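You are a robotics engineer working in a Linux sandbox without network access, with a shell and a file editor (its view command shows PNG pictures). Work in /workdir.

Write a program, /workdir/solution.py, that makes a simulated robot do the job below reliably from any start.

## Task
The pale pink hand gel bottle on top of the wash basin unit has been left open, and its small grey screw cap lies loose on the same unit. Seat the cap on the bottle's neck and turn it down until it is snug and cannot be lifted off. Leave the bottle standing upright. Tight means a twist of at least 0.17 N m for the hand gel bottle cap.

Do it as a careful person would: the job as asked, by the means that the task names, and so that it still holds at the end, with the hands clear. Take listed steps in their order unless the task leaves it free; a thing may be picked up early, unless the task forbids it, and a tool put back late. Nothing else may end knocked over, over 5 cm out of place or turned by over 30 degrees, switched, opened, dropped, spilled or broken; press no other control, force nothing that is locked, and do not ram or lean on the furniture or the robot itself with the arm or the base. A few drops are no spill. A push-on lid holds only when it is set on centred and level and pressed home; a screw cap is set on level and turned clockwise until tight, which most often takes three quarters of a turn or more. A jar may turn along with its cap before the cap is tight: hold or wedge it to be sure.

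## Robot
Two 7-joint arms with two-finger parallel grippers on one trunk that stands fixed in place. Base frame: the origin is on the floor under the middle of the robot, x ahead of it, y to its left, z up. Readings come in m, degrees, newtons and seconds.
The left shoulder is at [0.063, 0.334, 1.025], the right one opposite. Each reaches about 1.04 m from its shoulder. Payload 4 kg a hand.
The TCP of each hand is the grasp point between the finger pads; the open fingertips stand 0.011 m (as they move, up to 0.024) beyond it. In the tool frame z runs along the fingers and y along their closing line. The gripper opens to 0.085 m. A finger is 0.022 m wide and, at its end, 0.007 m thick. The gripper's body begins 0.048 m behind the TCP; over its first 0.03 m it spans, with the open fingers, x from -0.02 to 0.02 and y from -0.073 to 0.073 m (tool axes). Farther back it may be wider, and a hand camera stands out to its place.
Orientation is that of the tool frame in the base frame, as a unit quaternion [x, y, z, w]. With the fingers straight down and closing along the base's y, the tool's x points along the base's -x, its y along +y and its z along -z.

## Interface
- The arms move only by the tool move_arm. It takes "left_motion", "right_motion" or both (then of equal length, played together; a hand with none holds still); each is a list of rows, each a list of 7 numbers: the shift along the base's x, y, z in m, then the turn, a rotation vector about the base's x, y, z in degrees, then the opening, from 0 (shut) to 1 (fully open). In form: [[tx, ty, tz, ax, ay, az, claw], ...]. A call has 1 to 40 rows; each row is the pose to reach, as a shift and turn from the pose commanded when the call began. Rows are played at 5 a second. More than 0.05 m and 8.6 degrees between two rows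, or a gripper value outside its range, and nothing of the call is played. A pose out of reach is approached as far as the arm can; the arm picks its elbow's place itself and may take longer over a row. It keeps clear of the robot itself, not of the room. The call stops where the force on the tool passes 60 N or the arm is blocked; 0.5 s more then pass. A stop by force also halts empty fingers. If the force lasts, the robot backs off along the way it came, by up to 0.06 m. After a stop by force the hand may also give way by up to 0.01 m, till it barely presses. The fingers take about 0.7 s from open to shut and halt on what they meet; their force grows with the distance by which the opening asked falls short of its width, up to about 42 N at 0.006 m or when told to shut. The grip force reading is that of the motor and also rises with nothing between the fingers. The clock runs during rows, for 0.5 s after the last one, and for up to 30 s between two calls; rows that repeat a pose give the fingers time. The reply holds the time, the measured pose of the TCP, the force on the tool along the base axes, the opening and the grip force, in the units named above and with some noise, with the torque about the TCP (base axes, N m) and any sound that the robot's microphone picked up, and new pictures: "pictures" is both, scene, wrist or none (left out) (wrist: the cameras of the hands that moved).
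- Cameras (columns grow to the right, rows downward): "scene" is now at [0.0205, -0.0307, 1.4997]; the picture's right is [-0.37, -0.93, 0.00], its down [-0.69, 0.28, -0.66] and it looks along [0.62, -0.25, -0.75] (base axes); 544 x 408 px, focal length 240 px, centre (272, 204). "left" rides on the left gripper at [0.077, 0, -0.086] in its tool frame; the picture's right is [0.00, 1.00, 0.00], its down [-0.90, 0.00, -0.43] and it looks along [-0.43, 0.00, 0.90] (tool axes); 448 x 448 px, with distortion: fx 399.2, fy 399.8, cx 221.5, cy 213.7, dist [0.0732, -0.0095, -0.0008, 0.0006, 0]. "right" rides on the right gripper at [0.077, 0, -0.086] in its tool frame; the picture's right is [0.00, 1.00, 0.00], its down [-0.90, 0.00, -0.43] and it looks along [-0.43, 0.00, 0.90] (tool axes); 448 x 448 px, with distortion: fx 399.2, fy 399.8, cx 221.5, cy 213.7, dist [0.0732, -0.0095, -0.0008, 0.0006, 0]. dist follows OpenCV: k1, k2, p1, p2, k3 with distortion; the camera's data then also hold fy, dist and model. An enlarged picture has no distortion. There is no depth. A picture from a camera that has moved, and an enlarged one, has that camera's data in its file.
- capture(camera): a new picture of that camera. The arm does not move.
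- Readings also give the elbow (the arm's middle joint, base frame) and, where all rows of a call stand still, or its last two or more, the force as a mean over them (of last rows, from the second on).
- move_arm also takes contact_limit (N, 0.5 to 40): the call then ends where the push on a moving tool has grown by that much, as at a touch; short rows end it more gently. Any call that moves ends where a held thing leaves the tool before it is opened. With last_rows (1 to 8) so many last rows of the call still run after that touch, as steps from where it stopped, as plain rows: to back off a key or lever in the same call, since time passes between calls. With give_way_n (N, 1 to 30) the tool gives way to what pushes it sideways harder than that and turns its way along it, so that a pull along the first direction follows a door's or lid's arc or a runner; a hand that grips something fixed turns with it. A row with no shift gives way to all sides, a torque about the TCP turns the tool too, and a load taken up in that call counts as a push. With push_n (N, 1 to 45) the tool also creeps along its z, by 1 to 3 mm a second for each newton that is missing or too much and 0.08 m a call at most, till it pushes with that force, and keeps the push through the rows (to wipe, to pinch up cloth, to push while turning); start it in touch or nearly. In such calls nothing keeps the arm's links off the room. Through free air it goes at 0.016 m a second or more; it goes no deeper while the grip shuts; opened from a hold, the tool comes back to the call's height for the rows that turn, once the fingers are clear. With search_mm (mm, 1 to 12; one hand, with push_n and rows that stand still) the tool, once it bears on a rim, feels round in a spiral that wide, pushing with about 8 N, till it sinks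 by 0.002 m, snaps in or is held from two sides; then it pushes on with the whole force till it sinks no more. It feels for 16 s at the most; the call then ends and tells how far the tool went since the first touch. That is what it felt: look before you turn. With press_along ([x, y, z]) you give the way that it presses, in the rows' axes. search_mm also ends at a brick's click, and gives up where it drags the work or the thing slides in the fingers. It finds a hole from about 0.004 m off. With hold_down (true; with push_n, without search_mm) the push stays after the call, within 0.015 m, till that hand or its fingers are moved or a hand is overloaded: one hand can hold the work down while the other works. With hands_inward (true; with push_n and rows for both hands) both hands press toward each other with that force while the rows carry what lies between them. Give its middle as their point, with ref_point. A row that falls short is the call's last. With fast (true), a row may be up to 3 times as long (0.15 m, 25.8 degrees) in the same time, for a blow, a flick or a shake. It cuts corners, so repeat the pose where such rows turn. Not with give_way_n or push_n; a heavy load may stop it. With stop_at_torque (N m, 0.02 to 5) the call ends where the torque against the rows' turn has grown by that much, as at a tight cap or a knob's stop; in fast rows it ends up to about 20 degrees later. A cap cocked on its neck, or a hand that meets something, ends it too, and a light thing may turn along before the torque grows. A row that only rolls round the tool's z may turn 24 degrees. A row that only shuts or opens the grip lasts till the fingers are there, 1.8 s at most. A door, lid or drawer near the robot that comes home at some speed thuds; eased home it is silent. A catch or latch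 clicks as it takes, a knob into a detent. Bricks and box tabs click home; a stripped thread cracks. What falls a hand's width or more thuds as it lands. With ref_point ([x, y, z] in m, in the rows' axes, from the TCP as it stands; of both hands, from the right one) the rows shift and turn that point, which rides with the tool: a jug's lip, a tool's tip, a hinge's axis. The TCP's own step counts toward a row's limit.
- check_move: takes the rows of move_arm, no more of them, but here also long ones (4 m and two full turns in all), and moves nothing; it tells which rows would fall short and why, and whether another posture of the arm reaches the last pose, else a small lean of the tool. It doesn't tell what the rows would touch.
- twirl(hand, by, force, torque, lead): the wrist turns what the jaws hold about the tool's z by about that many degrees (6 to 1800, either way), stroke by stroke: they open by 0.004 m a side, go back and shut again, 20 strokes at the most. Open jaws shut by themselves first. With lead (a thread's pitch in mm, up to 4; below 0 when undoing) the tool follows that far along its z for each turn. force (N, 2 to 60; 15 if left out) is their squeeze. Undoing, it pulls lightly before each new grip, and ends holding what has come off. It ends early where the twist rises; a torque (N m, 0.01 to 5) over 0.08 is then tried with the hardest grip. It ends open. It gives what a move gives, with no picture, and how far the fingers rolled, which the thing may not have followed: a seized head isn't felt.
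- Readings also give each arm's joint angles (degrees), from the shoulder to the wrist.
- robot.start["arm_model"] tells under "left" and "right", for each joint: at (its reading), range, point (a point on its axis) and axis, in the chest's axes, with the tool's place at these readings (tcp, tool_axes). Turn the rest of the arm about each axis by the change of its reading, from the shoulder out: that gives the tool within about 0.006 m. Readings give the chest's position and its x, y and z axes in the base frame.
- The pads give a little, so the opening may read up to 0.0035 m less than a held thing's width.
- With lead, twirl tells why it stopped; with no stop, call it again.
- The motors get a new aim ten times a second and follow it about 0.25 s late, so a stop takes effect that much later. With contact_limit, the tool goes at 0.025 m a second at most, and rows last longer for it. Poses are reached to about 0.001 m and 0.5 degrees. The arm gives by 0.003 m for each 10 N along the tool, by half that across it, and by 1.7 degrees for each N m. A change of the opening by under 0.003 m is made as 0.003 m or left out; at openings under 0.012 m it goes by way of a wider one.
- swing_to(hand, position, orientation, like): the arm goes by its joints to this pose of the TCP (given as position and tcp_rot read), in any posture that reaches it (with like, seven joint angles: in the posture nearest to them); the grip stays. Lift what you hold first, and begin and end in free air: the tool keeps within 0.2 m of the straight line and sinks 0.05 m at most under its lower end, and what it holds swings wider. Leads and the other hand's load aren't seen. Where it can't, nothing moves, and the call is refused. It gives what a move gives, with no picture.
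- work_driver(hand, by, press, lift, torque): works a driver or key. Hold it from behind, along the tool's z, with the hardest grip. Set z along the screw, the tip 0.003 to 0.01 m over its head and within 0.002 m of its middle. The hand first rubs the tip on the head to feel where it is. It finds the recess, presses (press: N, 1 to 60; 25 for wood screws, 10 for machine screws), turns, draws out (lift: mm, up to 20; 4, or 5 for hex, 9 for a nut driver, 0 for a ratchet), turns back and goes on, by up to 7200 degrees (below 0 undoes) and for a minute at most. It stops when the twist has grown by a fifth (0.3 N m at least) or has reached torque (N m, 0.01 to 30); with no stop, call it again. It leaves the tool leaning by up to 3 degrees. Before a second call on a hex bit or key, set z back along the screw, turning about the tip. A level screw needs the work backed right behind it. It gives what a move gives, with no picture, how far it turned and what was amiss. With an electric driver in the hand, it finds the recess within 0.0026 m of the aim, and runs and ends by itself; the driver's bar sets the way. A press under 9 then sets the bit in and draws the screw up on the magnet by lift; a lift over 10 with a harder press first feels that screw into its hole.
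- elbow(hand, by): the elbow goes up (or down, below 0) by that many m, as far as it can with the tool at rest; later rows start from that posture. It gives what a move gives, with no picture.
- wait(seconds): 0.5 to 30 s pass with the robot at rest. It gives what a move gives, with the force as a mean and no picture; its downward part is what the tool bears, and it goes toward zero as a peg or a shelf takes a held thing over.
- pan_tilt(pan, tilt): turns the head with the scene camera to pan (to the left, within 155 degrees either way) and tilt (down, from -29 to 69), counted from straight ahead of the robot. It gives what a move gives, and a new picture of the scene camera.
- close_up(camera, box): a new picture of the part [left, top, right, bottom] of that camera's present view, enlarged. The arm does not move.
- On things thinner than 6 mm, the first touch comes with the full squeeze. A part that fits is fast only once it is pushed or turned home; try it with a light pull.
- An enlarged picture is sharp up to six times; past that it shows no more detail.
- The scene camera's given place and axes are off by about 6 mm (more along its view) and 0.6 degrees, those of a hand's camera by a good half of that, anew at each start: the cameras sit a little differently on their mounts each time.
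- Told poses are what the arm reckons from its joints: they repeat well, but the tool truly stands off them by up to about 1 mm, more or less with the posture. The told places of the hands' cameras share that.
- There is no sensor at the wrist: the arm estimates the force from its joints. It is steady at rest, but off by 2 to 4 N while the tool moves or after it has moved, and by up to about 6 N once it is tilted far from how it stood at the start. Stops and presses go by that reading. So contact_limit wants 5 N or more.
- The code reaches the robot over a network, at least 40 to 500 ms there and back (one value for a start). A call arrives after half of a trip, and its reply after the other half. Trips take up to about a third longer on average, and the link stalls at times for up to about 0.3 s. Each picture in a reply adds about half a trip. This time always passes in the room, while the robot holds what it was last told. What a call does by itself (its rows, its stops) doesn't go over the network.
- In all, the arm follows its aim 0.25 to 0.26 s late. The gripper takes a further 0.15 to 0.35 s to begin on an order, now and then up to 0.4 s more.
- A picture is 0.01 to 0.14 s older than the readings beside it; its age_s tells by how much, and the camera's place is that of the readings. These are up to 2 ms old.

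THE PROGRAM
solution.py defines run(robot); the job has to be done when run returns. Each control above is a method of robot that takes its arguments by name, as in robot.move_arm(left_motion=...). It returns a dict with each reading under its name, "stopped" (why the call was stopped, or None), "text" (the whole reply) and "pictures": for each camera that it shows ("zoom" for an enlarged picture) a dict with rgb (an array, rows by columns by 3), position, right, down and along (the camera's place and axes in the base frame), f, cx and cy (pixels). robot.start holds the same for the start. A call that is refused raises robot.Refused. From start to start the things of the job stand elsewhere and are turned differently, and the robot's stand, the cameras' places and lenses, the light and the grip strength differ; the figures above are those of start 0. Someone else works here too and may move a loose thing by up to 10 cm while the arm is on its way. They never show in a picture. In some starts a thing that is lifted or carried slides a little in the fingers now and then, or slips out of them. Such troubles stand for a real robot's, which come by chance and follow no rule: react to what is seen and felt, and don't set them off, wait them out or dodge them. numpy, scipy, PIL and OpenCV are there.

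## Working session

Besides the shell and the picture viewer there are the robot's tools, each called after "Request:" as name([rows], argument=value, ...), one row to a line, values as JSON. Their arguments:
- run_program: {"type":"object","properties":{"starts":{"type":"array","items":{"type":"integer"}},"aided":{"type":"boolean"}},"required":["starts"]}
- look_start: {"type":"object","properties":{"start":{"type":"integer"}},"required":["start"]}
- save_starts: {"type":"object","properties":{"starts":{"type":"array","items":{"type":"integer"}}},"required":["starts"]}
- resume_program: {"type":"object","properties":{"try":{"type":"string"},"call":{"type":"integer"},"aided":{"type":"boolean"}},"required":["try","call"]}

Start 0 reads:
t: 0.0
left_position: [0.3608, 0.1049, 1.181]
left_tcp_rot: [0.0, 1.0, 0.0, 0.0]
left_contact_force: [0.0, 0.0, 0.0]
left_ft_torque: [0.0, 0.0, 0.0]
left_width: 0.0853
left_gripper_force: 0.1
left_joint angles: [36.0, 9.0, -0.7, 71.9, 0.1, 99.1, 143.3]
left_elbow: [0.116, 0.296, 1.44]
right_position: [0.3947, -0.2357, 1.1843]
right_tcp_rot: [0.0, 1.0, 0.001, 0.001]
right_contact_force: [0.0, 0.0, 0.0]
right_ft_torque: [0.0, 0.0, 0.0]
right_width: 0.0853
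right_gripper_force: 0.1
right_joint angles: [-27.8, 9.6, -53.3, 74.6, 7.7, 99.5, 156.2]
right_elbow: [0.114, -0.367, 1.441]
chest position: [0.0001, -0.0001, 1.0248]
chest axes: [[1.0, -0.0004, 0.0], [0.0004, 1.0, 0.0], [0.0, 0.0, 1.0]]
head pan, tilt: [-21.8, 48.4]
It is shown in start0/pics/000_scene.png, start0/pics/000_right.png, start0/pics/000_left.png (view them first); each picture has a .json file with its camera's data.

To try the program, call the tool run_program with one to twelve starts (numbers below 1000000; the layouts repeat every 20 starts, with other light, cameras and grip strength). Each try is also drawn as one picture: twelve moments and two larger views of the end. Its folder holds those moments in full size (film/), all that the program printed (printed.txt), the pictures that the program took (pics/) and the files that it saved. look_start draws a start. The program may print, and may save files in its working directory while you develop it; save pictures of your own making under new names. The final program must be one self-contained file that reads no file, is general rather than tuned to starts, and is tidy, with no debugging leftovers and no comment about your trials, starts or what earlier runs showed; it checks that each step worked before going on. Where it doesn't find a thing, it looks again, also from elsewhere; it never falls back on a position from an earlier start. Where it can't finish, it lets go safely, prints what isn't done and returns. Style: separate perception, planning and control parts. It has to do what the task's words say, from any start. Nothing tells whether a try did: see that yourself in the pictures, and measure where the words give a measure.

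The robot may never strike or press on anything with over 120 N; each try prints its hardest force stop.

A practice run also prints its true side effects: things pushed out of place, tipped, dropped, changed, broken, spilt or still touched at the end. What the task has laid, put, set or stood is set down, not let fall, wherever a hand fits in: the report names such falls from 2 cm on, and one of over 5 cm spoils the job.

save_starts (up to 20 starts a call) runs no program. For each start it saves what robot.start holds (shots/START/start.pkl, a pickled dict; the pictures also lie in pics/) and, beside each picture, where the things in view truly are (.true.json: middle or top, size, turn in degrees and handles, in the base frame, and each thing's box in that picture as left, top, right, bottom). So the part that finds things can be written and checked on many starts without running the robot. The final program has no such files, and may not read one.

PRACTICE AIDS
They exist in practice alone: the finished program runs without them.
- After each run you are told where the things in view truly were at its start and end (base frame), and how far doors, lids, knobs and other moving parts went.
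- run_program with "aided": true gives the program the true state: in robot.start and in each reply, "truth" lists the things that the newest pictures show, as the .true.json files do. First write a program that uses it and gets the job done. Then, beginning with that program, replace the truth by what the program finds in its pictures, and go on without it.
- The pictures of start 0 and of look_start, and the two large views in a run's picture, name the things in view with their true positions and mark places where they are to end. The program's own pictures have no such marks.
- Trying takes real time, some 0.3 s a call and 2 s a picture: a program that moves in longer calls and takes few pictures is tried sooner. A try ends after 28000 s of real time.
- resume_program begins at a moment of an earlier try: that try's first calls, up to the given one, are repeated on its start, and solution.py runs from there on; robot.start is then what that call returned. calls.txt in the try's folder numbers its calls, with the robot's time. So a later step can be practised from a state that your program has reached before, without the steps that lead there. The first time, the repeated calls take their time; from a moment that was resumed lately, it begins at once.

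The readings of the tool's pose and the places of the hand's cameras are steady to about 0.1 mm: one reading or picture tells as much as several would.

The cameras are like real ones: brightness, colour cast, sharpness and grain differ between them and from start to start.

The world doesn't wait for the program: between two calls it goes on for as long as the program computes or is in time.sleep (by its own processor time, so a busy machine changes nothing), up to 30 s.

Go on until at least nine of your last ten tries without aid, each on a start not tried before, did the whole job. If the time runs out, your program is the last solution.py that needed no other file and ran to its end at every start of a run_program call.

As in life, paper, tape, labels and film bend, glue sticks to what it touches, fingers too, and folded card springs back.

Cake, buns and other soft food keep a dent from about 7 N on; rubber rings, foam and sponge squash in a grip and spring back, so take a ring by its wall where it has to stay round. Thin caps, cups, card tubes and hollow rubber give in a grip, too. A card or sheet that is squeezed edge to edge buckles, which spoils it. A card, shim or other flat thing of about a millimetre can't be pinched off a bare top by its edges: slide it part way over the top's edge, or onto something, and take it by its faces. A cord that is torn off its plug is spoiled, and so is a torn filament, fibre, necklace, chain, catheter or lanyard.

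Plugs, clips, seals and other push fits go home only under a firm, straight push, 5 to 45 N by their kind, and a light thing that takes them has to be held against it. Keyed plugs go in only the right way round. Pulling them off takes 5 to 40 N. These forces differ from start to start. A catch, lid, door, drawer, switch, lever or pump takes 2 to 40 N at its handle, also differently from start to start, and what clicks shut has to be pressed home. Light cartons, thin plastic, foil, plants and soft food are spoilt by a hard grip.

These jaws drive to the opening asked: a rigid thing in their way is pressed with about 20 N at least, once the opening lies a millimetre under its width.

```bash
cd /workdir; ls -laR . | head -50; cat start0/pics/*.json; nproc; free -g; python3 -V; pip list 2>/dev/null | head -80
```

```text
.:
total 16
drwxr-xr-x  4 agent agent 4096 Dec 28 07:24 .
drwxr-xr-x 22 root  root  4096 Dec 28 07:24 ..
drwxr-xr-x  2 agent agent 4096 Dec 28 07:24 pics
drwxr-xr-x  3 agent agent 4096 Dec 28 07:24 start0

./pics:
total 8
drwxr-xr-x 2 agent agent 4096 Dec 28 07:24 .
drwxr-xr-x 4 agent agent 4096 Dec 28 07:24 ..

./start0:
total 12
drwxr-xr-x 3 agent agent 4096 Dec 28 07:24 .
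drwxr-xr-x 4 agent agent 4096 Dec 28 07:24 ..
drwxr-xr-x 2 agent agent 4096 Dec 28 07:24 pics

./start0/pics:
total 924
drwxr-xr-x 2 agent agent   4096 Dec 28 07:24 .
drwxr-xr-x 3 agent agent   4096 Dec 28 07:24 ..
-rw-r--r-- 1 agent agent    274 Jan  1  1970 000_left.json
-rw-r--r-- 1 agent agent 289067 Jan  1  1970 000_left.png
-rw-r--r-- 1 agent agent    273 Jan  1  1970 000_right.json
-rw-r--r-- 1 agent agent 290673 Jan  1  1970 000_right.png
-rw-r--r-- 1 agent agent    198 Jan  1  1970 000_scene.json
-rw-r--r-- 1 agent agent 340035 Jan  1  1970 000_scene.png
{"position": [0.2851, 0.1055, 1.2669], "right": [-0.001, 1.0, -0.001], "down": [0.9025, 0.0013, 0.4308], "along": [0.4308, -0.0005, -0.9025], "f": 399.2, "cx": 221.5, "cy": 213.7, "fy": 399.8, "dist": [0.0732, -0.0095, -0.0008, 0.0006, 0], "model": "radial", "age_s": 0.048}{"position": [0.3183, -0.2357, 1.2703], "right": [-0.001, 1.0, 0.0009], "down": [0.9016, 0.0005, 0.4325], "along": [0.4325, 0.0013, -0.9016], "f": 399.2, "cx": 221.5, "cy": 213.7, "fy": 399.8, "dist": [0.0732, -0.0095, -0.0008, 0.0006, 0], "model": "radial", "age_s": 0.04}{"position": [0.0205, -0.0307, 1.4997], "right": [-0.3725, -0.928, 0.0], "down": [-0.694, 0.2785, -0.6639], "along": [0.6161, -0.2473, -0.7478], "f": 239.7, "cx": 272.0, "cy": 204.0, "age_s": 0.027}2
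               total        used        free      shared  buff/cache   available
Mem:               3           0           3           0           0           3
Swap:              0           0           0
Python 3.13.15
```

View /workdir/start0/pics/000_scene.png

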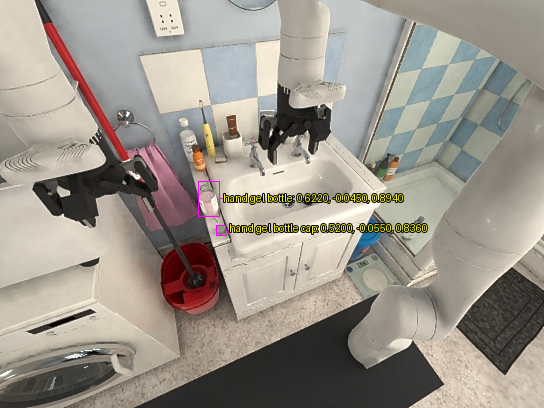

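View /workdir/start0/pics/000_right.png

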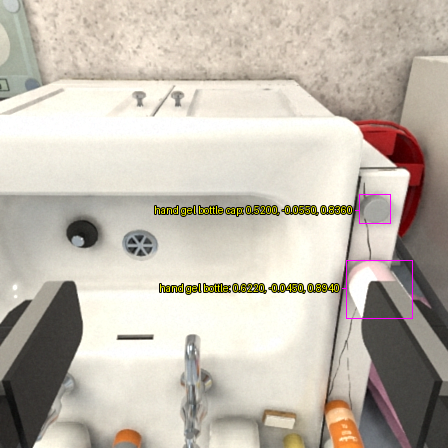

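View /workdir/start0/pics/000_left.png

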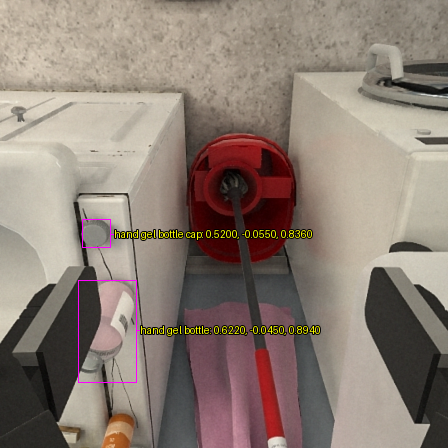

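Request:
save_starts(starts=[0,1,2,3,4,5,6,7,8,9,10,11,12,13,14,15,16,17,18,19])

```text
shots/0: start.pkl, pics/000_scene.true.json, pics/000_right.true.json, pics/000_left.true.json
shots/1: start.pkl, pics/000_scene.true.json, pics/000_right.true.json, pics/000_left.true.json
shots/2: start.pkl, pics/000_scene.true.json, pics/000_right.true.json, pics/000_left.true.json
shots/3: start.pkl, pics/000_scene.true.json, pics/000_right.true.json, pics/000_left.true.json
shots/4: start.pkl, pics/000_scene.true.json, pics/000_right.true.json, pics/000_left.true.json
shots/5: start.pkl, pics/000_scene.true.json, pics/000_right.true.json, pics/000_left.true.json
shots/6: start.pkl, pics/000_scene.true.json, pics/000_right.true.json, pics/000_left.true.json
shots/7: start.pkl, pics/000_scene.true.json, pics/000_right.true.json, pics/000_left.true.json
shots/8: start.pkl, pics/000_scene.true.json, pics/000_right.true.json, pics/000_left.true.json
shots/9: start.pkl, pics/000_scene.true.json, pics/000_right.true.json, pics/000_left.true.json
shots/10: start.pkl, pics/000_scene.true.json, pics/000_right.true.json, pics/000_left.true.json
shots/11: start.pkl, pics/000_scene.true.json, pics/000_right.true.json, pics/000_left.true.json
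shots/12: start.pkl, pics/000_scene.true.json, pics/000_right.true.json, pics/000_left.true.json
shots/13: start.pkl, pics/000_scene.true.json, pics/000_right.true.json, pics/000_left.true.json
shots/14: start.pkl, pics/000_scene.true.json, pics/000_right.true.json, pics/000_left.true.json
shots/15: start.pkl, pics/000_scene.true.json, pics/000_right.true.json, pics/000_left.true.json
shots/16: start.pkl, pics/000_scene.true.json, pics/000_right.true.json, pics/000_left.true.json
shots/17: start.pkl, pics/000_scene.true.json, pics/000_right.true.json, pics/000_left.true.json
shots/18: start.pkl, pics/000_scene.true.json, pics/000_right.true.json, pics/000_left.true.json
shots/19: start.pkl, pics/000_scene.true.json, pics/000_right.true.json, pics/000_left.true.json
```

```bash
cd /workdir; ls shots shots/0 shots/0/*; python3 -c "
import numpy, scipy, cv2, PIL; print(numpy.__version__, scipy.__version__, cv2.__version__, PIL.__version__)"; python3 -c "import matplotlib; print('mpl')"; python3 -c "import sklearn"; python3 -c "import torch"; which gcc g++
```

```text
shots/0/start.pkl

shots:
0
1
10
11
12
13
14
15
16
17
18
19
2
3
4
5
6
7
8
9

shots/0:
pics
start.pkl

shots/0/pics:
000_left.json
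000_left.png
000_left.true.json
000_right.json
000_right.png
000_right.true.json
000_scene.json
000_scene.png
000_scene.true.json
2.3.5 1.16.1 4.12.0 12.3.0Traceback (most recent call last):
  File "<string>", line 1, in <module>
    import matplotlib; print('mpl')
    ^^^^^^^^^^^^^^^^^
ModuleNotFoundError: No module named 'matplotlib'
Traceback (most recent call last):
  File "<string>", line 1, in <module>
    import sklearn
ModuleNotFoundError: No module named 'sklearn'
Traceback (most recent call last):
  File "<string>", line 1, in <module>
    import torch
ModuleNotFoundError: No module named 'torch'
which: no gcc in (/usr/local/sbin:/usr/local/bin:/usr/sbin:/usr/bin:/sbin:/bin)
which: no g++ in (/usr/local/sbin:/usr/local/bin:/usr/sbin:/usr/bin:/sbin:/bin)
```

```bash
cd /workdir; cat shots/0/pics/*.true.json; echo; python3 -c "
import pickle,json,pprint
s=pickle.load(open('shots/0/start.pkl','rb'))
for k,v in s.items():
    if k=='pictures':
        for c,p in v.items(): print(c,{a:(b if a!='rgb' else b.shape) for a,b in p.items()})
    else: print(k, repr(v))
for i in range(20):
    s=pickle.load(open(f'shots/{i}/start.pkl','rb'))
    print(i, s['left_position'], s['right_position'], s['head pan, tilt'] if 'head pan, tilt' in s else '')
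"

```

```text
{"time_s": 0.0, "things": [{"name": "hand gel bottle", "centre": [0.622, -0.045, 0.894], "size": [0.058, 0.058, 0.133], "yaw": 80.0, "tilt": 0, "foot_top_z": [0.828, 0.961], "box": [78, 280, 136, 382]}, {"name": "hand gel bottle cap", "centre": [0.52, -0.055, 0.836], "size": [0.031, 0.031, 0.016], "yaw": 180.0, "tilt": 0, "foot_top_z": [0.828, 0.844], "box": [82, 219, 110, 247]}]}{"time_s": 0.0, "things": [{"name": "hand gel bottle", "centre": [0.622, -0.045, 0.894], "size": [0.058, 0.058, 0.133], "yaw": 80.0, "tilt": 0, "foot_top_z": [0.828, 0.961], "box": [346, 260, 412, 318]}, {"name": "hand gel bottle cap", "centre": [0.52, -0.055, 0.836], "size": [0.031, 0.031, 0.016], "yaw": 180.0, "tilt": 0, "foot_top_z": [0.828, 0.844], "box": [359, 194, 390, 223]}]}{"time_s": 0.0, "things": [{"name": "hand gel bottle", "centre": [0.622, -0.045, 0.894], "size": [0.058, 0.058, 0.133], "yaw": 80.0, "tilt": 0, "foot_top_z": [0.828, 0.961], "box": [198, 181, 219, 216]}, {"name": "hand gel bottle cap", "centre": [0.52, -0.055, 0.836], "size": [0.031, 0.031, 0.016], "yaw": 180.0, "tilt": 0, "foot_top_z": [0.828, 0.844], "box": [216, 225, 225, 235]}]}
stopped None
text 't: 0.0\nleft_position: [0.3608, 0.1049, 1.181]\nleft_tcp_rot: [0.0, 1.0, 0.0, 0.0]\nleft_contact_force: [0.0, 0.0, 0.0]\nleft_ft_torque: [0.0, 0.0, 0.0]\nleft_width: 0.0853\nleft_gripper_force: 0.1\nleft_joint angles: [36.0, 9.0, -0.7, 71.9, 0.1, 99.1, 143.3]\nleft_elbow: [0.116, 0.296, 1.44]\nright_position: [0.3947, -0.2357, 1.1843]\nright_tcp_rot: [0.0, 1.0, 0.001, 0.001]\nright_contact_force: [0.0, 0.0, 0.0]\nright_ft_torque: [0.0, 0.0, 0.0]\nright_width: 0.0853\nright_gripper_force: 0.1\nright_joint angles: [-27.8, 9.6, -53.3, 74.6, 7.7, 99.5, 156.2]\nright_elbow: [0.114, -0.367, 1.441]\nchest position: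 [0.0001, -0.0001, 1.0248]\nchest axes: [[1.0, -0.0004, 0.0], [0.0004, 1.0, 0.0], [0.0, 0.0, 1.0]]\nhead pan, tilt: [-21.8, 48.4]'
t 0.0
left_position [0.3608, 0.1049, 1.181]
left_tcp_rot [0.0, 1.0, 0.0, 0.0]
left_contact_force [0.0, 0.0, 0.0]
left_ft_torque [0.0, 0.0, 0.0]
left_width 0.0853
left_gripper_force 0.1
left_joint angles [36.0, 9.0, -0.7, 71.9, 0.1, 99.1, 143.3]
left_elbow [0.116, 0.296, 1.44]
right_position [0.3947, -0.2357, 1.1843]
right_tcp_rot [0.0, 1.0, 0.001, 0.001]
right_contact_force [0.0, 0.0, 0.0]
right_ft_torque [0.0, 0.0, 0.0]
right_width 0.0853
right_gripper_force 0.1
right_joint angles [-27.8, 9.6, -53.3, 74.6, 7.7, 99.5, 156.2]
right_elbow [0.114, -0.367, 1.441]
chest position [0.0001, -0.0001, 1.0248]
chest axes [[1.0, -0.0004, 0.0], [0.0004, 1.0, 0.0], [0.0, 0.0, 1.0]]
head pan, tilt [-21.8, 48.4]
scene {'position': array([ 0.0205, -0.0307,  1.4997]), 'right': array([-0.3725, -0.928 ,  0.    ]), 'down': array([-0.694 ,  0.2785, -0.6639]), 'along': array([ 0.6161, -0.2473, -0.7478]), 'f': 239.7, 'cx': 272.0, 'cy': 204.0, 'age_s': 0.027, 'rgb': (408, 544, 3)}
right {'position': array([ 0.3183, -0.2357,  1.2703]), 'right': array([-1.e-03,  1.e+00,  9.e-04]), 'down': array([9.016e-01, 5.000e-04, 4.325e-01]), 'along': array([ 0.4325,  0.0013, -0.9016]), 'f': 399.2, 'cx': 221.5, 'cy': 213.7, 'fy': 399.8, 'dist': array([ 0.0732, -0.0095, -0.0008,  0.0006,  0.    ]), 'model': 'radial', 'age_s': 0.04, 'rgb': (448, 448, 3)}
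left {'position': array([0.2851, 0.1055, 1.2669]), 'right': array([-0.001,  1.   , -0.001]), 'down': array([0.9025, 0.0013, 0.4308]), 'along': array([ 4.308e-01, -5.000e-04, -9.025e-01]), 'f': 399.2, 'cx': 221.5, 'cy': 213.7, 'fy': 399.8, 'dist': array([ 0.0732, -0.0095, -0.0008,  0.0006,  0.    ]), 'model': 'radial', 'age_s': 0.048, 'rgb': (448, 448, 3)}
arm_model {'left': {'at': [35.97, 8.98, -0.71, 71.88, 0.08, 99.15, 143.32], 'range': [[-175.0, 175.0], [-126.0, 126.0], [-175.0, 175.0], [2.0, 145.0], [-175.0, 175.0], [-117.0, 117.0], [-175.0, 175.0]], 'point': [[0.06, 0.33, -0.1284], [0.0632, 0.3343, 0.0], [0.0935, 0.3202, 0.2078], [0.1163, 0.2958, 0.4156], [0.2776, 0.1678, 0.4487], [0.3614, 0.1053, 0.4655], [0.3612, 0.1051, 0.2981]], 'axis': [[0.0, 0.0, -1.0], [0.5874, 0.8093, 0.0], [0.1264, -0.0917, 0.9877], [0.5972, 0.8021, -0.0019], [0.7921, -0.5894, 0.1588], [0.5971, 0.8022, -0.0006], [-0.0005, -0.0003, -1.0]], 'slides': [False, False, False, False, False, False, False], 'tcp': [0.3611, 0.105, 0.156], 'tool_axes': [[-1.0, -0.0004, 0.0005], [-0.0004, 1.0, -0.0003], [-0.0005, -0.0003, -1.0]]}, 'right': {'at': [-27.77, 9.56, -53.3, 74.59, 7.71, 99.46, 156.17], 'range': [[-175.0, 175.0], [-126.0, 126.0], [-175.0, 175.0], [2.0, 145.0], [-175.0, 175.0], [-117.0, 117.0], [-175.0, 175.0]], 'point': [[0.06, -0.33, -0.1284], [0.0575, -0.3348, 0.0], [0.0854, -0.3567, 0.2075], [0.1137, -0.3672, 0.4158], [0.299, -0.2784, 0.4513], [0.3944, -0.2361, 0.4689], [0.3946, -0.2356, 0.3014]], 'axis': [[0.0, 0.0, 1.0], [0.466, 0.8848, 0.0], [-0.1469, 0.0774, -0.9861], [-0.421, 0.8972, 0.1332], [-0.9019, -0.3986, -0.1663], [-0.4043, 0.9146, 0.001], [-0.0014, -0.0017, 1.0]], 'slides': [False, False, False, False, False, False, False], 'tcp': [0.3948, -0.2354, 0.1594], 'tool_axes': [[-1.0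, -0.0003, -0.0014], [-0.0004, 1.0, 0.0017], [0.0014, 0.0017, -1.0]]}}
0 [0.3608, 0.1049, 1.181] [0.3947, -0.2357, 1.1843] [-21.8, 48.4]
1 [0.3419, 0.1567, 1.1822] [0.4313, -0.1585, 1.1386] [21.4, 52.8]
2 [0.4151, 0.1973, 1.1463] [0.4054, -0.2169, 1.1701] [-16.0, 47.8]
3 [0.3169, 0.203, 1.1992] [0.4422, -0.1256, 1.0721] [8.9, 53.6]
4 [0.4329, 0.1539, 1.1356] [0.3384, -0.1645, 1.1709] [10.2, 37.6]
5 [0.3496, 0.1389, 1.1759] [0.4278, -0.1686, 1.1064] [15.6, 51.7]
6 [0.3369, 0.1675, 1.183] [0.4224, -0.1811, 1.1233] [-14.4, 53.3]
7 [0.35, 0.1377, 1.1896] [0.3512, -0.1344, 1.1999] [-11.0, 44.7]
8 [0.4182, 0.191, 1.1185] [0.4432, -0.1199, 1.1143] [19.0, 51.4]
9 [0.4281, 0.1673, 1.1097] [0.4347, -0.1494, 1.1111] [-7.6, 48.6]
10 [0.3476, 0.1466, 1.1721] [0.4287, -0.1656, 1.0992] [-11.1, 56.6]
11 [0.4315, 0.1584, 1.1311] [0.4252, -0.1747, 1.0932] [14.2, 54.5]
12 [0.4376, 0.1405, 1.1326] [0.3464, -0.1461, 1.1778] [6.4, 49.7]
13 [0.3916, 0.2408, 1.162] [0.3589, -0.1132, 1.1638] [-5.9, 44.2]
14 [0.3851, 0.2516, 1.1611] [0.4334, -0.1549, 1.136] [17.4, 43.5]
15 [0.3499, 0.138, 1.1634] [0.3517, -0.134, 1.1598] [-18.2, 49.8]
16 [0.4244, 0.1764, 1.1114] [0.4321, -0.158, 1.1382] [23.5, 44.7]
17 [0.3565, 0.1203, 1.1794] [0.4179, -0.1914, 1.1356] [14.0, 40.7]
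18 [0.3464, 0.1468, 1.1725] [0.443, -0.123, 1.0954] [-7.2, 42.8]
19 [0.3875, 0.248, 1.1078] [0.3569, -0.1201, 1.1844] [18.1, 52.7]
```

```bash
cd /workdir; mkdir -p dev; python3 -c "
import json,cv2,numpy as np
for i in range(20):
    T={}
    for c in ['scene','left','right']:
        for t in json.load(open(f'shots/{i}/pics/000_{c}.true.json'))['things']:
            T.setdefault(t['name'],[t,[]])[1].append(c[0])
    print(i,[(k[9:],v[0]['centre'],v[0]['size'],v[0]['yaw'],v[0]['tilt'],v[0]['foot_top_z'],''.join(v[1])) for k,v in T.items()])
for g in range(4):
    rows=[]
    ims=[]
    for i in range(g*5,g*5+5):
        import pickle
        s=pickle.load(open(f'shots/{i}/start.pkl','rb'))
        a=[]
        for c in ['scene','left','right']:
            im=s['pictures'][c]['rgb'][:,:,::-1].copy()
            if c!='scene': im=cv2.resize(im,(408,408))
            a.append(im)
        r=np.hstack(a); cv2.putText(r,str(i),(5,25),0,1,(0,0,255),2)
        rows.append(r)
    cv2.imwrite(f'dev/ov{g}.png',np.vstack(rows))
"

```

```text
0 [('bottle', [0.622, -0.045, 0.894], [0.058, 0.058, 0.133], 80.0, 0, [0.828, 0.961], 'slr'), ('bottle cap', [0.52, -0.055, 0.836], [0.031, 0.031, 0.016], 180.0, 0, [0.828, 0.844], 'slr')]Traceback (most recent call last):
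  File "<string>", line 8, in <module>
    print(i,[(k[9:],v[0]['centre'],v[0]['size'],v[0]['yaw'],v[0]['tilt'],v[0]['foot_top_z'],''.join(v[1])) for k,v in T.items()])
                                   ~~~~^^^^^^^^
KeyError: 'size'
```

View /workdir/dev/ov0.png

```text
The path /workdir/dev/ov0.png does not exist. Please provide a valid path.
```

```bash
cd /workdir; for i in $(seq 0 19); do echo $i; python3 - <<E
import json
T={}
for c in ['scene','left','right']:
    for t in json.load(open(f'shots/$i/pics/000_{c}.true.json'))['things']:
        t=dict(t); t.pop('box',None)
        T.setdefault(t['name'],[t,[]])[1].append(c[0])
for k,v in T.items(): print('   ',*v[0].values(),''.join(v[1]))
E
done; cat shots/1/pics/000_scene.true.json
python3 -c "
import json,cv2,numpy as np
for g in range(4):
    rows=[]
    ims=[]
    for i in range(g*5,g*5+5):
        import pickle
        s=pickle.load(open(f'shots/{i}/start.pkl','rb'))
        a=[]
        for c in ['scene','left','right']:
            im=s['pictures'][c]['rgb'][:,:,::-1].copy()
            if c!='scene': im=cv2.resize(im,(408,408))
            a.append(im)
        r=np.hstack(a); cv2.putText(r,str(i),(5,25),0,1,(0,0,255),2)
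        rows.append(r)
    cv2.imwrite(f'dev/ov{g}.png',np.vstack(rows))
"

```

```text
0
    hand gel bottle [0.622, -0.045, 0.894] [0.058, 0.058, 0.133] 80.0 0 [0.828, 0.961] slr
    hand gel bottle cap [0.52, -0.055, 0.836] [0.031, 0.031, 0.016] 180.0 0 [0.828, 0.844] slr
1
    hand gel bottle [0.669, 0.052, 0.894] [0.058, 0.058, 0.133] 152.0 0 [0.828, 0.961] slr
    hand gel bottle cap [0.52, 0.045, 0.836] [0.031, 0.031, 0.016] 180.0 0 [0.828, 0.844] slr
    hot basin tap [0.8, -0.175, 0.945] [[0.8, -0.175, 0.946]] turns [0.0, 0.0, 1.0] [0.8, -0.175, 0.935] 0.0 [0.0, 150.0] slr
2
    hand gel bottle [0.722, 0.008, 0.894] [0.058, 0.058, 0.133] -167.0 0 [0.828, 0.961] slr
    hand gel bottle cap [0.57, -0.005, 0.836] [0.031, 0.031, 0.016] -180.0 0 [0.828, 0.844] slr
    washing machine start button [0.464, 0.408, 0.76] [[0.462, 0.408, 0.76]] slides [1.0, 0.0, 0.0] -0.0 [0.0, 0.002] slr
3
    hand gel bottle [0.605, 0.058, 0.894] [0.058, 0.058, 0.133] -172.0 0 [0.828, 0.961] slr
    hand gel bottle cap [0.52, 0.045, 0.836] [0.031, 0.031, 0.016] -180.0 0 [0.828, 0.844] slr
    hot basin tap [0.8, -0.175, 0.945] [[0.8, -0.175, 0.946]] turns [0.0, 0.0, 1.0] [0.8, -0.175, 0.935] 0.0 [0.0, 150.0] slr
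4
    hand gel bottle [0.671, 0.001, 0.894] [0.058, 0.058, 0.133] 161.0 0 [0.828, 0.961] slr
    hand gel bottle cap [0.57, -0.005, 0.836] [0.031, 0.031, 0.016] -180.0 0 [0.828, 0.844] slr
5
    hand gel bottle [0.638, 0.002, 0.894] [0.058, 0.058, 0.133] 92.0 0 [0.828, 0.961] slr
    hand gel bottle cap [0.52, -0.005, 0.836] [0.031, 0.031, 0.016] -180.0 0 [0.828, 0.844] slr
    hot basin tap [0.8, -0.225, 0.945] [[0.8, -0.225, 0.946]] turns [0.0, 0.0, 1.0] [0.8, -0.225, 0.935] 0.0 [0.0, 150.0] slr
6
    hand gel bottle [0.671, 0.002, 0.894] [0.058, 0.058, 0.133] -84.0 0 [0.828, 0.961] slr
    hand gel bottle cap [0.57, -0.005, 0.836] [0.031, 0.031, 0.016] -180.0 0 [0.828, 0.844] slr
7
    hand gel bottle [0.638, 0.003, 0.894] [0.058, 0.058, 0.133] -127.0 0 [0.828, 0.961] slr
    hand gel bottle cap [0.52, -0.005, 0.836] [0.031, 0.031, 0.016] 180.0 0 [0.828, 0.844] slr
8
    hand gel bottle [0.667, 0.053, 0.894] [0.058, 0.058, 0.133] -53.0 0 [0.828, 0.961] slr
    hand gel bottle cap [0.52, 0.045, 0.836] [0.031, 0.031, 0.016] 180.0 0 [0.828, 0.844] slr
9
    hand gel bottle [0.666, 0.006, 0.894] [0.058, 0.058, 0.133] -70.0 0 [0.828, 0.961] slr
    hand gel bottle cap [0.57, -0.005, 0.836] [0.031, 0.031, 0.016] 180.0 0 [0.828, 0.844] slr
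    washing machine start button [0.464, 0.408, 0.76] [[0.462, 0.408, 0.76]] slides [1.0, 0.0, 0.0] -0.0 [0.0, 0.002] slr
10
    hand gel bottle [0.632, 0.049, 0.894] [0.058, 0.058, 0.133] -170.0 0 [0.828, 0.961] slr
    hand gel bottle cap [0.52, 0.045, 0.836] [0.031, 0.031, 0.016] 180.0 0 [0.828, 0.844] slr
    hot basin tap [0.8, -0.175, 0.945] [[0.8, -0.175, 0.946]] turns [0.0, 0.0, 1.0] [0.8, -0.175, 0.935] 0.0 [0.0, 150.0] slr
11
    hand gel bottle [0.624, -0.048, 0.894] [0.058, 0.058, 0.133] -58.0 0 [0.828, 0.961] slr
    hand gel bottle cap [0.52, -0.055, 0.836] [0.031, 0.031, 0.016] -180.0 0 [0.828, 0.844] slr
    hot basin tap [0.8, -0.275, 0.945] [[0.8, -0.275, 0.946]] turns [0.0, 0.0, 1.0] [0.8, -0.275, 0.935] 0.0 [0.0, 150.0] slr
    washing machine start button [0.414, 0.358, 0.76] [[0.412, 0.358, 0.76]] slides [1.0, 0.0, 0.0] -0.0 [0.0, 0.002] slr
12
    hand gel bottle [0.671, 0.001, 0.894] [0.058, 0.058, 0.133] -62.0 0 [0.828, 0.961] slr
    hand gel bottle cap [0.52, -0.005, 0.836] [0.031, 0.031, 0.016] 180.0 0 [0.828, 0.844] slr
13
    hand gel bottle [0.672, 0.058, 0.894] [0.058, 0.058, 0.133] -178.0 0 [0.828, 0.961] slr
    hand gel bottle cap [0.57, 0.045, 0.836] [0.031, 0.031, 0.016] 180.0 0 [0.828, 0.844] slr
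14
    hand gel bottle [0.606, 0.053, 0.894] [0.058, 0.058, 0.133] -103.0 0 [0.828, 0.961] slr
    hand gel bottle cap [0.52, 0.045, 0.836] [0.031, 0.031, 0.016] 180.0 0 [0.828, 0.844] slr
    hot basin tap [0.8, -0.175, 0.945] [[0.8, -0.175, 0.946]] turns [0.0, 0.0, 1.0] [0.8, -0.175, 0.935] 0.0 [0.0, 150.0] slr
15
    hand gel bottle [0.727, 0.002, 0.894] [0.058, 0.058, 0.133] 176.0 0 [0.828, 0.961] slr
    hand gel bottle cap [0.57, -0.005, 0.836] [0.031, 0.031, 0.016] 180.0 0 [0.828, 0.844] slr
16
    hand gel bottle [0.623, 0.054, 0.894] [0.058, 0.058, 0.133] -100.0 0 [0.828, 0.961] slr
    hand gel bottle cap [0.52, 0.045, 0.836] [0.031, 0.031, 0.016] 180.0 0 [0.828, 0.844] slr
    hot basin tap [0.8, -0.175, 0.945] [[0.8, -0.175, 0.946]] turns [0.0, 0.0, 1.0] [0.8, -0.175, 0.935] 0.0 [0.0, 150.0] slr
17
    hand gel bottle [0.621, 0.002, 0.894] [0.058, 0.058, 0.133] -55.0 0 [0.828, 0.961] slr
    hand gel bottle cap [0.52, -0.005, 0.836] [0.031, 0.031, 0.016] 180.0 0 [0.828, 0.844] slr
    hot basin tap [0.8, -0.225, 0.945] [[0.8, -0.225, 0.946]] turns [0.0, 0.0, 1.0] [0.8, -0.225, 0.935] 0.0 [0.0, 150.0] slr
18
    hand gel bottle [0.619, 0.052, 0.894] [0.058, 0.058, 0.133] 165.0 0 [0.828, 0.961] slr
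    hand gel bottle cap [0.52, 0.045, 0.836] [0.031, 0.031, 0.016] 180.0 0 [0.828, 0.844] slr
19
    hand gel bottle [0.717, 0.051, 0.894] [0.058, 0.058, 0.133] 105.0 0 [0.828, 0.961] slr
    hand gel bottle cap [0.57, 0.045, 0.836] [0.031, 0.031, 0.016] 180.0 0 [0.828, 0.844] slr
    washing machine start button [0.464, 0.458, 0.76] [[0.462, 0.458, 0.76]] slides [1.0, 0.0, 0.0] -0.0 [0.0, 0.002] slr
{"time_s": 0.0, "things": [{"name": "hand gel bottle", "centre": [0.669, 0.052, 0.894], "size": [0.058, 0.058, 0.133], "yaw": 152.0, "tilt": 0, "foot_top_z": [0.828, 0.961], "box": [324, 150, 345, 185]}, {"name": "hand gel bottle cap", "centre": [0.52, 0.045, 0.836], "size": [0.031, 0.031, 0.016], "yaw": 180.0, "tilt": 0, "foot_top_z": [0.828, 0.844], "box": [319, 205, 329, 215]}, {"name": "hot basin tap", "centre": [0.8, -0.175, 0.945], "handles": [[0.8, -0.175, 0.946]], "moves": "turns", "axis": [0.0, 0.0, 1.0], "pivot": [0.8, -0.175, 0.935], "now": 0.0, "shut_open": [0.0, 150.0], "box": [403, 142, 418, 155]}]}
```

View /workdir/dev/ov0.png

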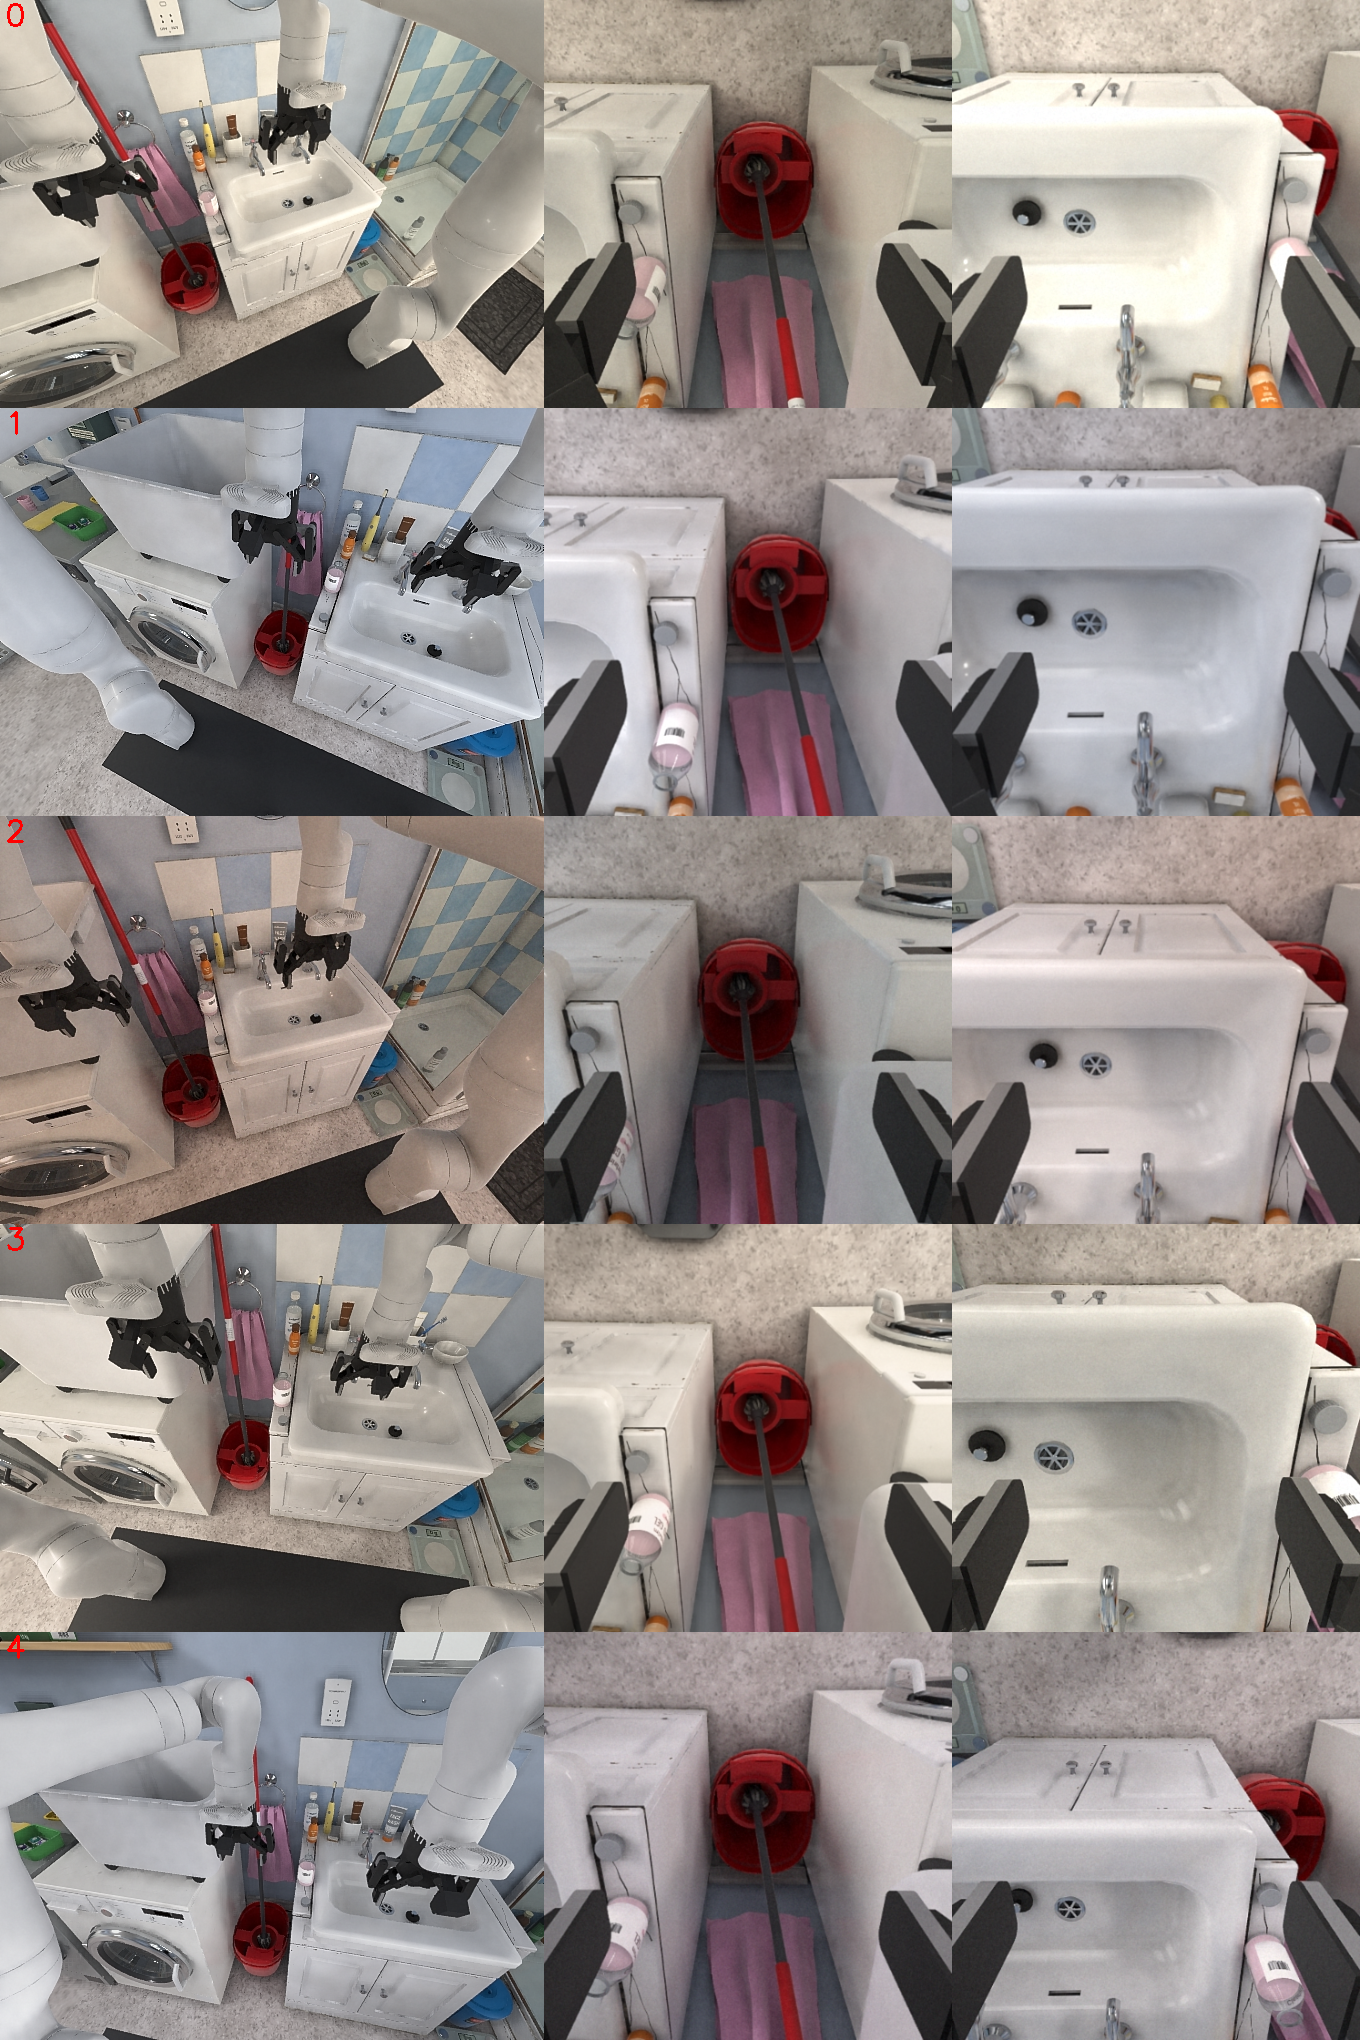

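```bash
cd /workdir; cat > dev/lib.py <<'E'
import numpy as np, cv2, pickle
from scipy.spatial.transform import Rotation as Rot
def frame(z, y):
    z=np.array(z,float); z/=np.linalg.norm(z); y=np.array(y,float); y-=z*(y@z); y/=np.linalg.norm(y)
    return Rot.from_matrix(np.column_stack([np.cross(y,z),y,z]))
class Arm:
    def __init__(s,robot): s.r=robot; s.last=robot.start; s.claw={'left':1.0,'right':1.0}
    def pose(s,h): return np.array(s.last[h+'_position']), Rot.from_quat(s.last[h+'_tcp_rot'])
    def rows(s,h,p,R,claw,step=0.04,ang=7.5):
        p0,R0=s.pose(h); d=np.array(p)-p0; rv=np.degrees(((R if R is not None else R0)*R0.inv()).as_rotvec())
        n=int(max(1,np.ceil(np.linalg.norm(d)/step),np.ceil(np.linalg.norm(rv)/ang)))
        return [[*map(float,d*k/n),*map(float,rv*k/n),claw] for k in range(1,n+1)]
    def go(s,h,p,R=None,claw=None,step=0.04,ang=7.5,pictures='none',hold=0,**kw):
        if claw is not None: s.claw[h]=claw
        rows=s.rows(h,p,R,s.claw[h],step,ang); rows+= [rows[-1]]*hold
        s.last=s.r.move_arm(**{h+'_motion':rows},pictures=pictures,**kw)
        return s.last
    def do(s,name,**kw):
        s.last=getattr(s.r,name)(**kw); return s.last
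def project(pic,P):
    d=np.array(P,float)-pic['position']; z=d@pic['along']; x=d@pic['right']/z; y=d@pic['down']/z
    if 'dist' in pic:
        k1,k2,p1,p2,k3=pic['dist']; r2=x*x+y*y; g=1+k1*r2+k2*r2*r2+k3*r2**3
        x,y=x*g+2*p1*x*y+p2*(r2+2*x*x), y*g+p1*(r2+2*y*y)+2*p2*x*y
    return np.stack([pic['cx']+pic['f']*x, pic['cy']+pic.get('fy',pic['f'])*y],-1)
def truth(reply):
    t=reply['truth']; t=t['things'] if isinstance(t,dict) else t
    return {x['name']:x for x in t}
E
cat > dev/e1.py <<'E'
def run(robot):
    print(robot.start['truth'])
    T=truth(robot.start); b=np.array(T['hand gel bottle']['centre']); c=np.array(T['hand gel bottle cap']['centre'])
    a=Arm(robot)
    u=project(robot.start['pictures']['scene'],b)
    r=robot.close_up(camera='scene',box=[int(u[0]-60),int(u[1]-60),int(u[0]+60),int(u[1]+60)])
    print(r['text']); print({k:(v if k!='rgb' else v.shape) for k,v in r['pictures']['zoom'].items()}); print(r.keys())
    r=a.go('left',[0.35,0.3,1.18]); print(r['text'])
    r=a.go('right',[c[0]+0.0,c[1],1.08],pictures='both'); print(r['text'])
    p=r['pictures']['right']
    for P,w in ((c,45),(b+[0,0,0.03],80)):
        u=project(p,P); r=robot.close_up(camera='right',box=[int(u[0]-w),max(0,int(u[1]-w)),int(u[0]+w),min(447,int(u[1]+w))])
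    print({k:(v if k!='rgb' else v.shape) for k,v in r['pictures']['zoom'].items()})
    r=a.go('right',[0.40,-0.25,1.15])
    R=frame([1,0,-0.15],[0,-1,0])
    print(robot.check_move(left_motion=a.rows('left',[0.40,b[1],0.92],R,1.0))['text'])
    R=frame([1,0,-0.15],[0,1,0])
    print(robot.check_move(left_motion=a.rows('left',[0.40,b[1],0.92],R,1.0))['text'])
E
cat dev/lib.py dev/e1.py > solution.py
```

```text
(no output)
```

Request:
run_program(starts=[0], aided=true)

```text
start 0: the program ran to its end; ended at 10 s after 8 calls; force stops 0; side effects: none; picture: runs/002_start0/film.png
truly, at the start (base frame, m): hand gel bottle middle [0.622, -0.045, 0.894], turned 80.0 degrees; hand gel bottle cap middle [0.52, -0.055, 0.836], turned 180.0 degrees
truly, at the end (base frame, m): hand gel bottle middle [0.622, -0.045, 0.894], turned 80.0 degrees; hand gel bottle cap middle [0.52, -0.055, 0.836], turned 180.0 degrees; washing machine start button middle [0.414, 0.358, 0.76], slid to -0.0 (shut 0.0, open 0.002); wheeled storage box middle [0.72, 0.484, 1.027], turned 180.0 degrees; hot basin tap middle [0.8, -0.275, 0.945], turned to 0.0 degrees (shut 0.0, open 150.0)
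truly, parts that move: washing machine start button slides from 0 (shut) to 2 (open) mm: -0 at the start, -0 to -0 on the way, -0 at the end; hot basin tap turns from 0 (shut) to 150 (open) degrees: 0 at the start, 0 to 0 on the way, 0 at the end
]}]
3.40 times; it has an f, cx and cy of its own
{'position': array([ 0.0205, -0.0307,  1.4997]), 'right': array([-0.372 , -0.9282,  0.    ]), 'down': array([-0.6941,  0.2782, -0.6639]), 'along': array([ 0.6162, -0.247 , -0.7478]), 'f': 814.9, 'cx': 482.8, 'cy': 224.4, 'age_s': 0.021, 'rgb': (408, 544, 3)}
dict_keys(['stopped', 'text', '3.40 times; it has an f, cx and cy of its own', 'truth', 'pictures'])
t: 2.2
left_position: [0.3499, 0.3006, 1.1799]
left_tcp_rot: [0.0, 1.0, -0.001, 0.0]
left_contact_force: [0.0, -0.1, -0.2]
left_ft_torque: [0.02, -0.04, -0.1]
left_width: 0.0853
left_gripper_force: 0.0
left_joint angles: [18.2, -3.1, 11.9, 84.9, 0.5, 98.1, 173.7]
left_elbow: [0.041, 0.342, 1.4451]
right_position: [0.3947, -0.2356, 1.1843]
right_tcp_rot: [0.0, 1.0, 0.001, 0.001]
right_contact_force: [-2.1, 0.9, -0.2]
right_ft_torque: [-0.21, -0.33, -0.03]
right_width: 0.0853
right_gripper_force: 0.0
right_joint angles: [-27.8, 9.5, -53.3, 74.6, 7.7, 99.5, 156.2]
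right_elbow: [0.113, -0.367, 1.441]
left joints allow a turn about the tool's z of: [0.0, -350.0]
chest position: [0.0001, -0.0001, 1.0248]
chest axes: [[1.0, 0.0001, 0.0], [-0.0001, 1.0, 0.0], [0.0, 0.0, 1.0]]
head pan, tilt: [-21.8, 48.4]
t: 5.2
left_position: [0.3503, 0.2998, 1.18]
left_tcp_rot: [0.0, 1.0, 0.0, 0.0]
left_contact_force: [0.1, -0.8, -0.9]
left_ft_torque: [0.27, -0.01, -0.04]
left_width: 0.0853
left_gripper_force: 0.1
left_joint angles: [18.3, -3.0, 11.8, 84.9, 0.6, 98.1, 173.5]
left_elbow: [0.0422, 0.342, 1.4451]
right_position: [0.52, -0.0554, 1.0804]
right_tcp_rot: [0.0, 1.0, 0.001, 0.001]
right_contact_force: [-0.4, 1.0, -1.1]
right_ft_torque: [-0.24, -0.08, 0.08]
right_width: 0.0853
right_gripper_force: 0.0
right_joint angles: [10.3, 38.2, -46.9, 55.9, 26.9, 95.1, 132.3]
right_elbow: [0.3141, -0.2911, 1.3581]
right joints allow a turn about the tool's z of: [340.0, -50.0]
chest position: [0.0001, -0.0001, 1.0248]
chest axes: [[1.0, 0.0, 0.0], [0.0, 1.0, 0.0], [0.0, 0.0, 1.0]]
head pan, tilt: [-21.8, 48.4]
{'position': array([ 0.4436, -0.0556,  1.1666]), 'right': array([-6.0e-04,  1.0e+00,  1.2e-03]), 'down': array([9.018e-01, 1.000e-04, 4.320e-01]), 'along': array([ 0.432 ,  0.0013, -0.9018]), 'f': 1121.5, 'cx': 186.3, 'cy': 14.9, 'age_s': 0.05, 'rgb': (448, 448, 3)}
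left hand would fall short: row 20, 21, 22, 23, 24 (row 20: joint 6, 7 at its end (1 is at the shoulder); short by 0.004 m and 2.0 degrees; another posture of the arm reaches the last pose)
every row is in reach
```

```bash
cd /workdir; ls -R runs/002_start0; cat runs/002_start0/calls.txt; head -c 1500 runs/002_start0/printed.txt
```

```text
runs/002_start0:
calls.txt
film
film.png
pics
printed.txt
solution.py

runs/002_start0/film:
00_0s.png
01_0s.png
02_0s.png
03_5s.png
04_5s.png
05_5s.png
06_5s.png
07_5s.png
08_5s.png
09_10s.png
10_10s.png
11_10s.png

runs/002_start0/pics:
000_left.json
000_left.png
000_right.json
000_right.png
000_scene.json
000_scene.png
001_zoom.json
001_zoom.png
003_right.json
003_right.png
003_scene.json
003_scene.png
004_zoom.json
004_zoom.png
005_zoom.json
005_zoom.png
1 0.2 s close_up
2 2.2 s move_arm
3 5.2 s move_arm
4 5.6 s close_up
5 6.0 s close_up
6 8.9 s move_arm
7 9.1 s check_move
8 9.3 s check_move
[{'name': 'hand gel bottle', 'centre': [0.622, -0.045, 0.894], 'size': [0.058, 0.058, 0.133], 'yaw': 80.0, 'tilt': 0, 'foot_top_z': [0.828, 0.961]}, {'name': 'hand gel bottle cap', 'centre': [0.52, -0.055, 0.836], 'size': [0.031, 0.031, 0.016], 'yaw': 180.0, 'tilt': 0, 'foot_top_z': [0.828, 0.844]}]
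3.40 times; it has an f, cx and cy of its own
{'position': array([ 0.0205, -0.0307,  1.4997]), 'right': array([-0.372 , -0.9282,  0.    ]), 'down': array([-0.6941,  0.2782, -0.6639]), 'along': array([ 0.6162, -0.247 , -0.7478]), 'f': 814.9, 'cx': 482.8, 'cy': 224.4, 'age_s': 0.021, 'rgb': (408, 544, 3)}
dict_keys(['stopped', 'text', '3.40 times; it has an f, cx and cy of its own', 'truth', 'pictures'])
t: 2.2
left_position: [0.3499, 0.3006, 1.1799]
left_tcp_rot: [0.0, 1.0, -0.001, 0.0]
left_contact_force: [0.0, -0.1, -0.2]
left_ft_torque: [0.02, -0.04, -0.1]
left_width: 0.0853
left_gripper_force: 0.0
left_joint angles: [18.2, -3.1, 11.9, 84.9, 0.5, 98.1, 173.7]
left_elbow: [0.041, 0.342, 1.4451]
right_position: [0.3947, -0.2356, 1.1843]
right_tcp_rot: [0.0, 1.0, 0.001, 0.001]
right_contact_force: [-2.1, 0.9, -0.2]
right_ft_torque: [-0.21, -0.33, -0.03]
right_width: 0.0853
right_gripper_force: 0.0
right_joint angles: [-27.8, 9.5, -53.3, 74.6, 7.7, 99.5, 156.2]
right_elbow: [0.113, -0.367, 1.441]
left joints allow a turn about the tool's z of: [0.0, -350.0]
chest position: [0.0001, -0.0001, 1.0248]
chest axes: [[1.0, 0.0001, 0.0], [-0.0001, 1.0, 0.0], [0.0, 0.0, 1.0]]
head pan, tilt
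```

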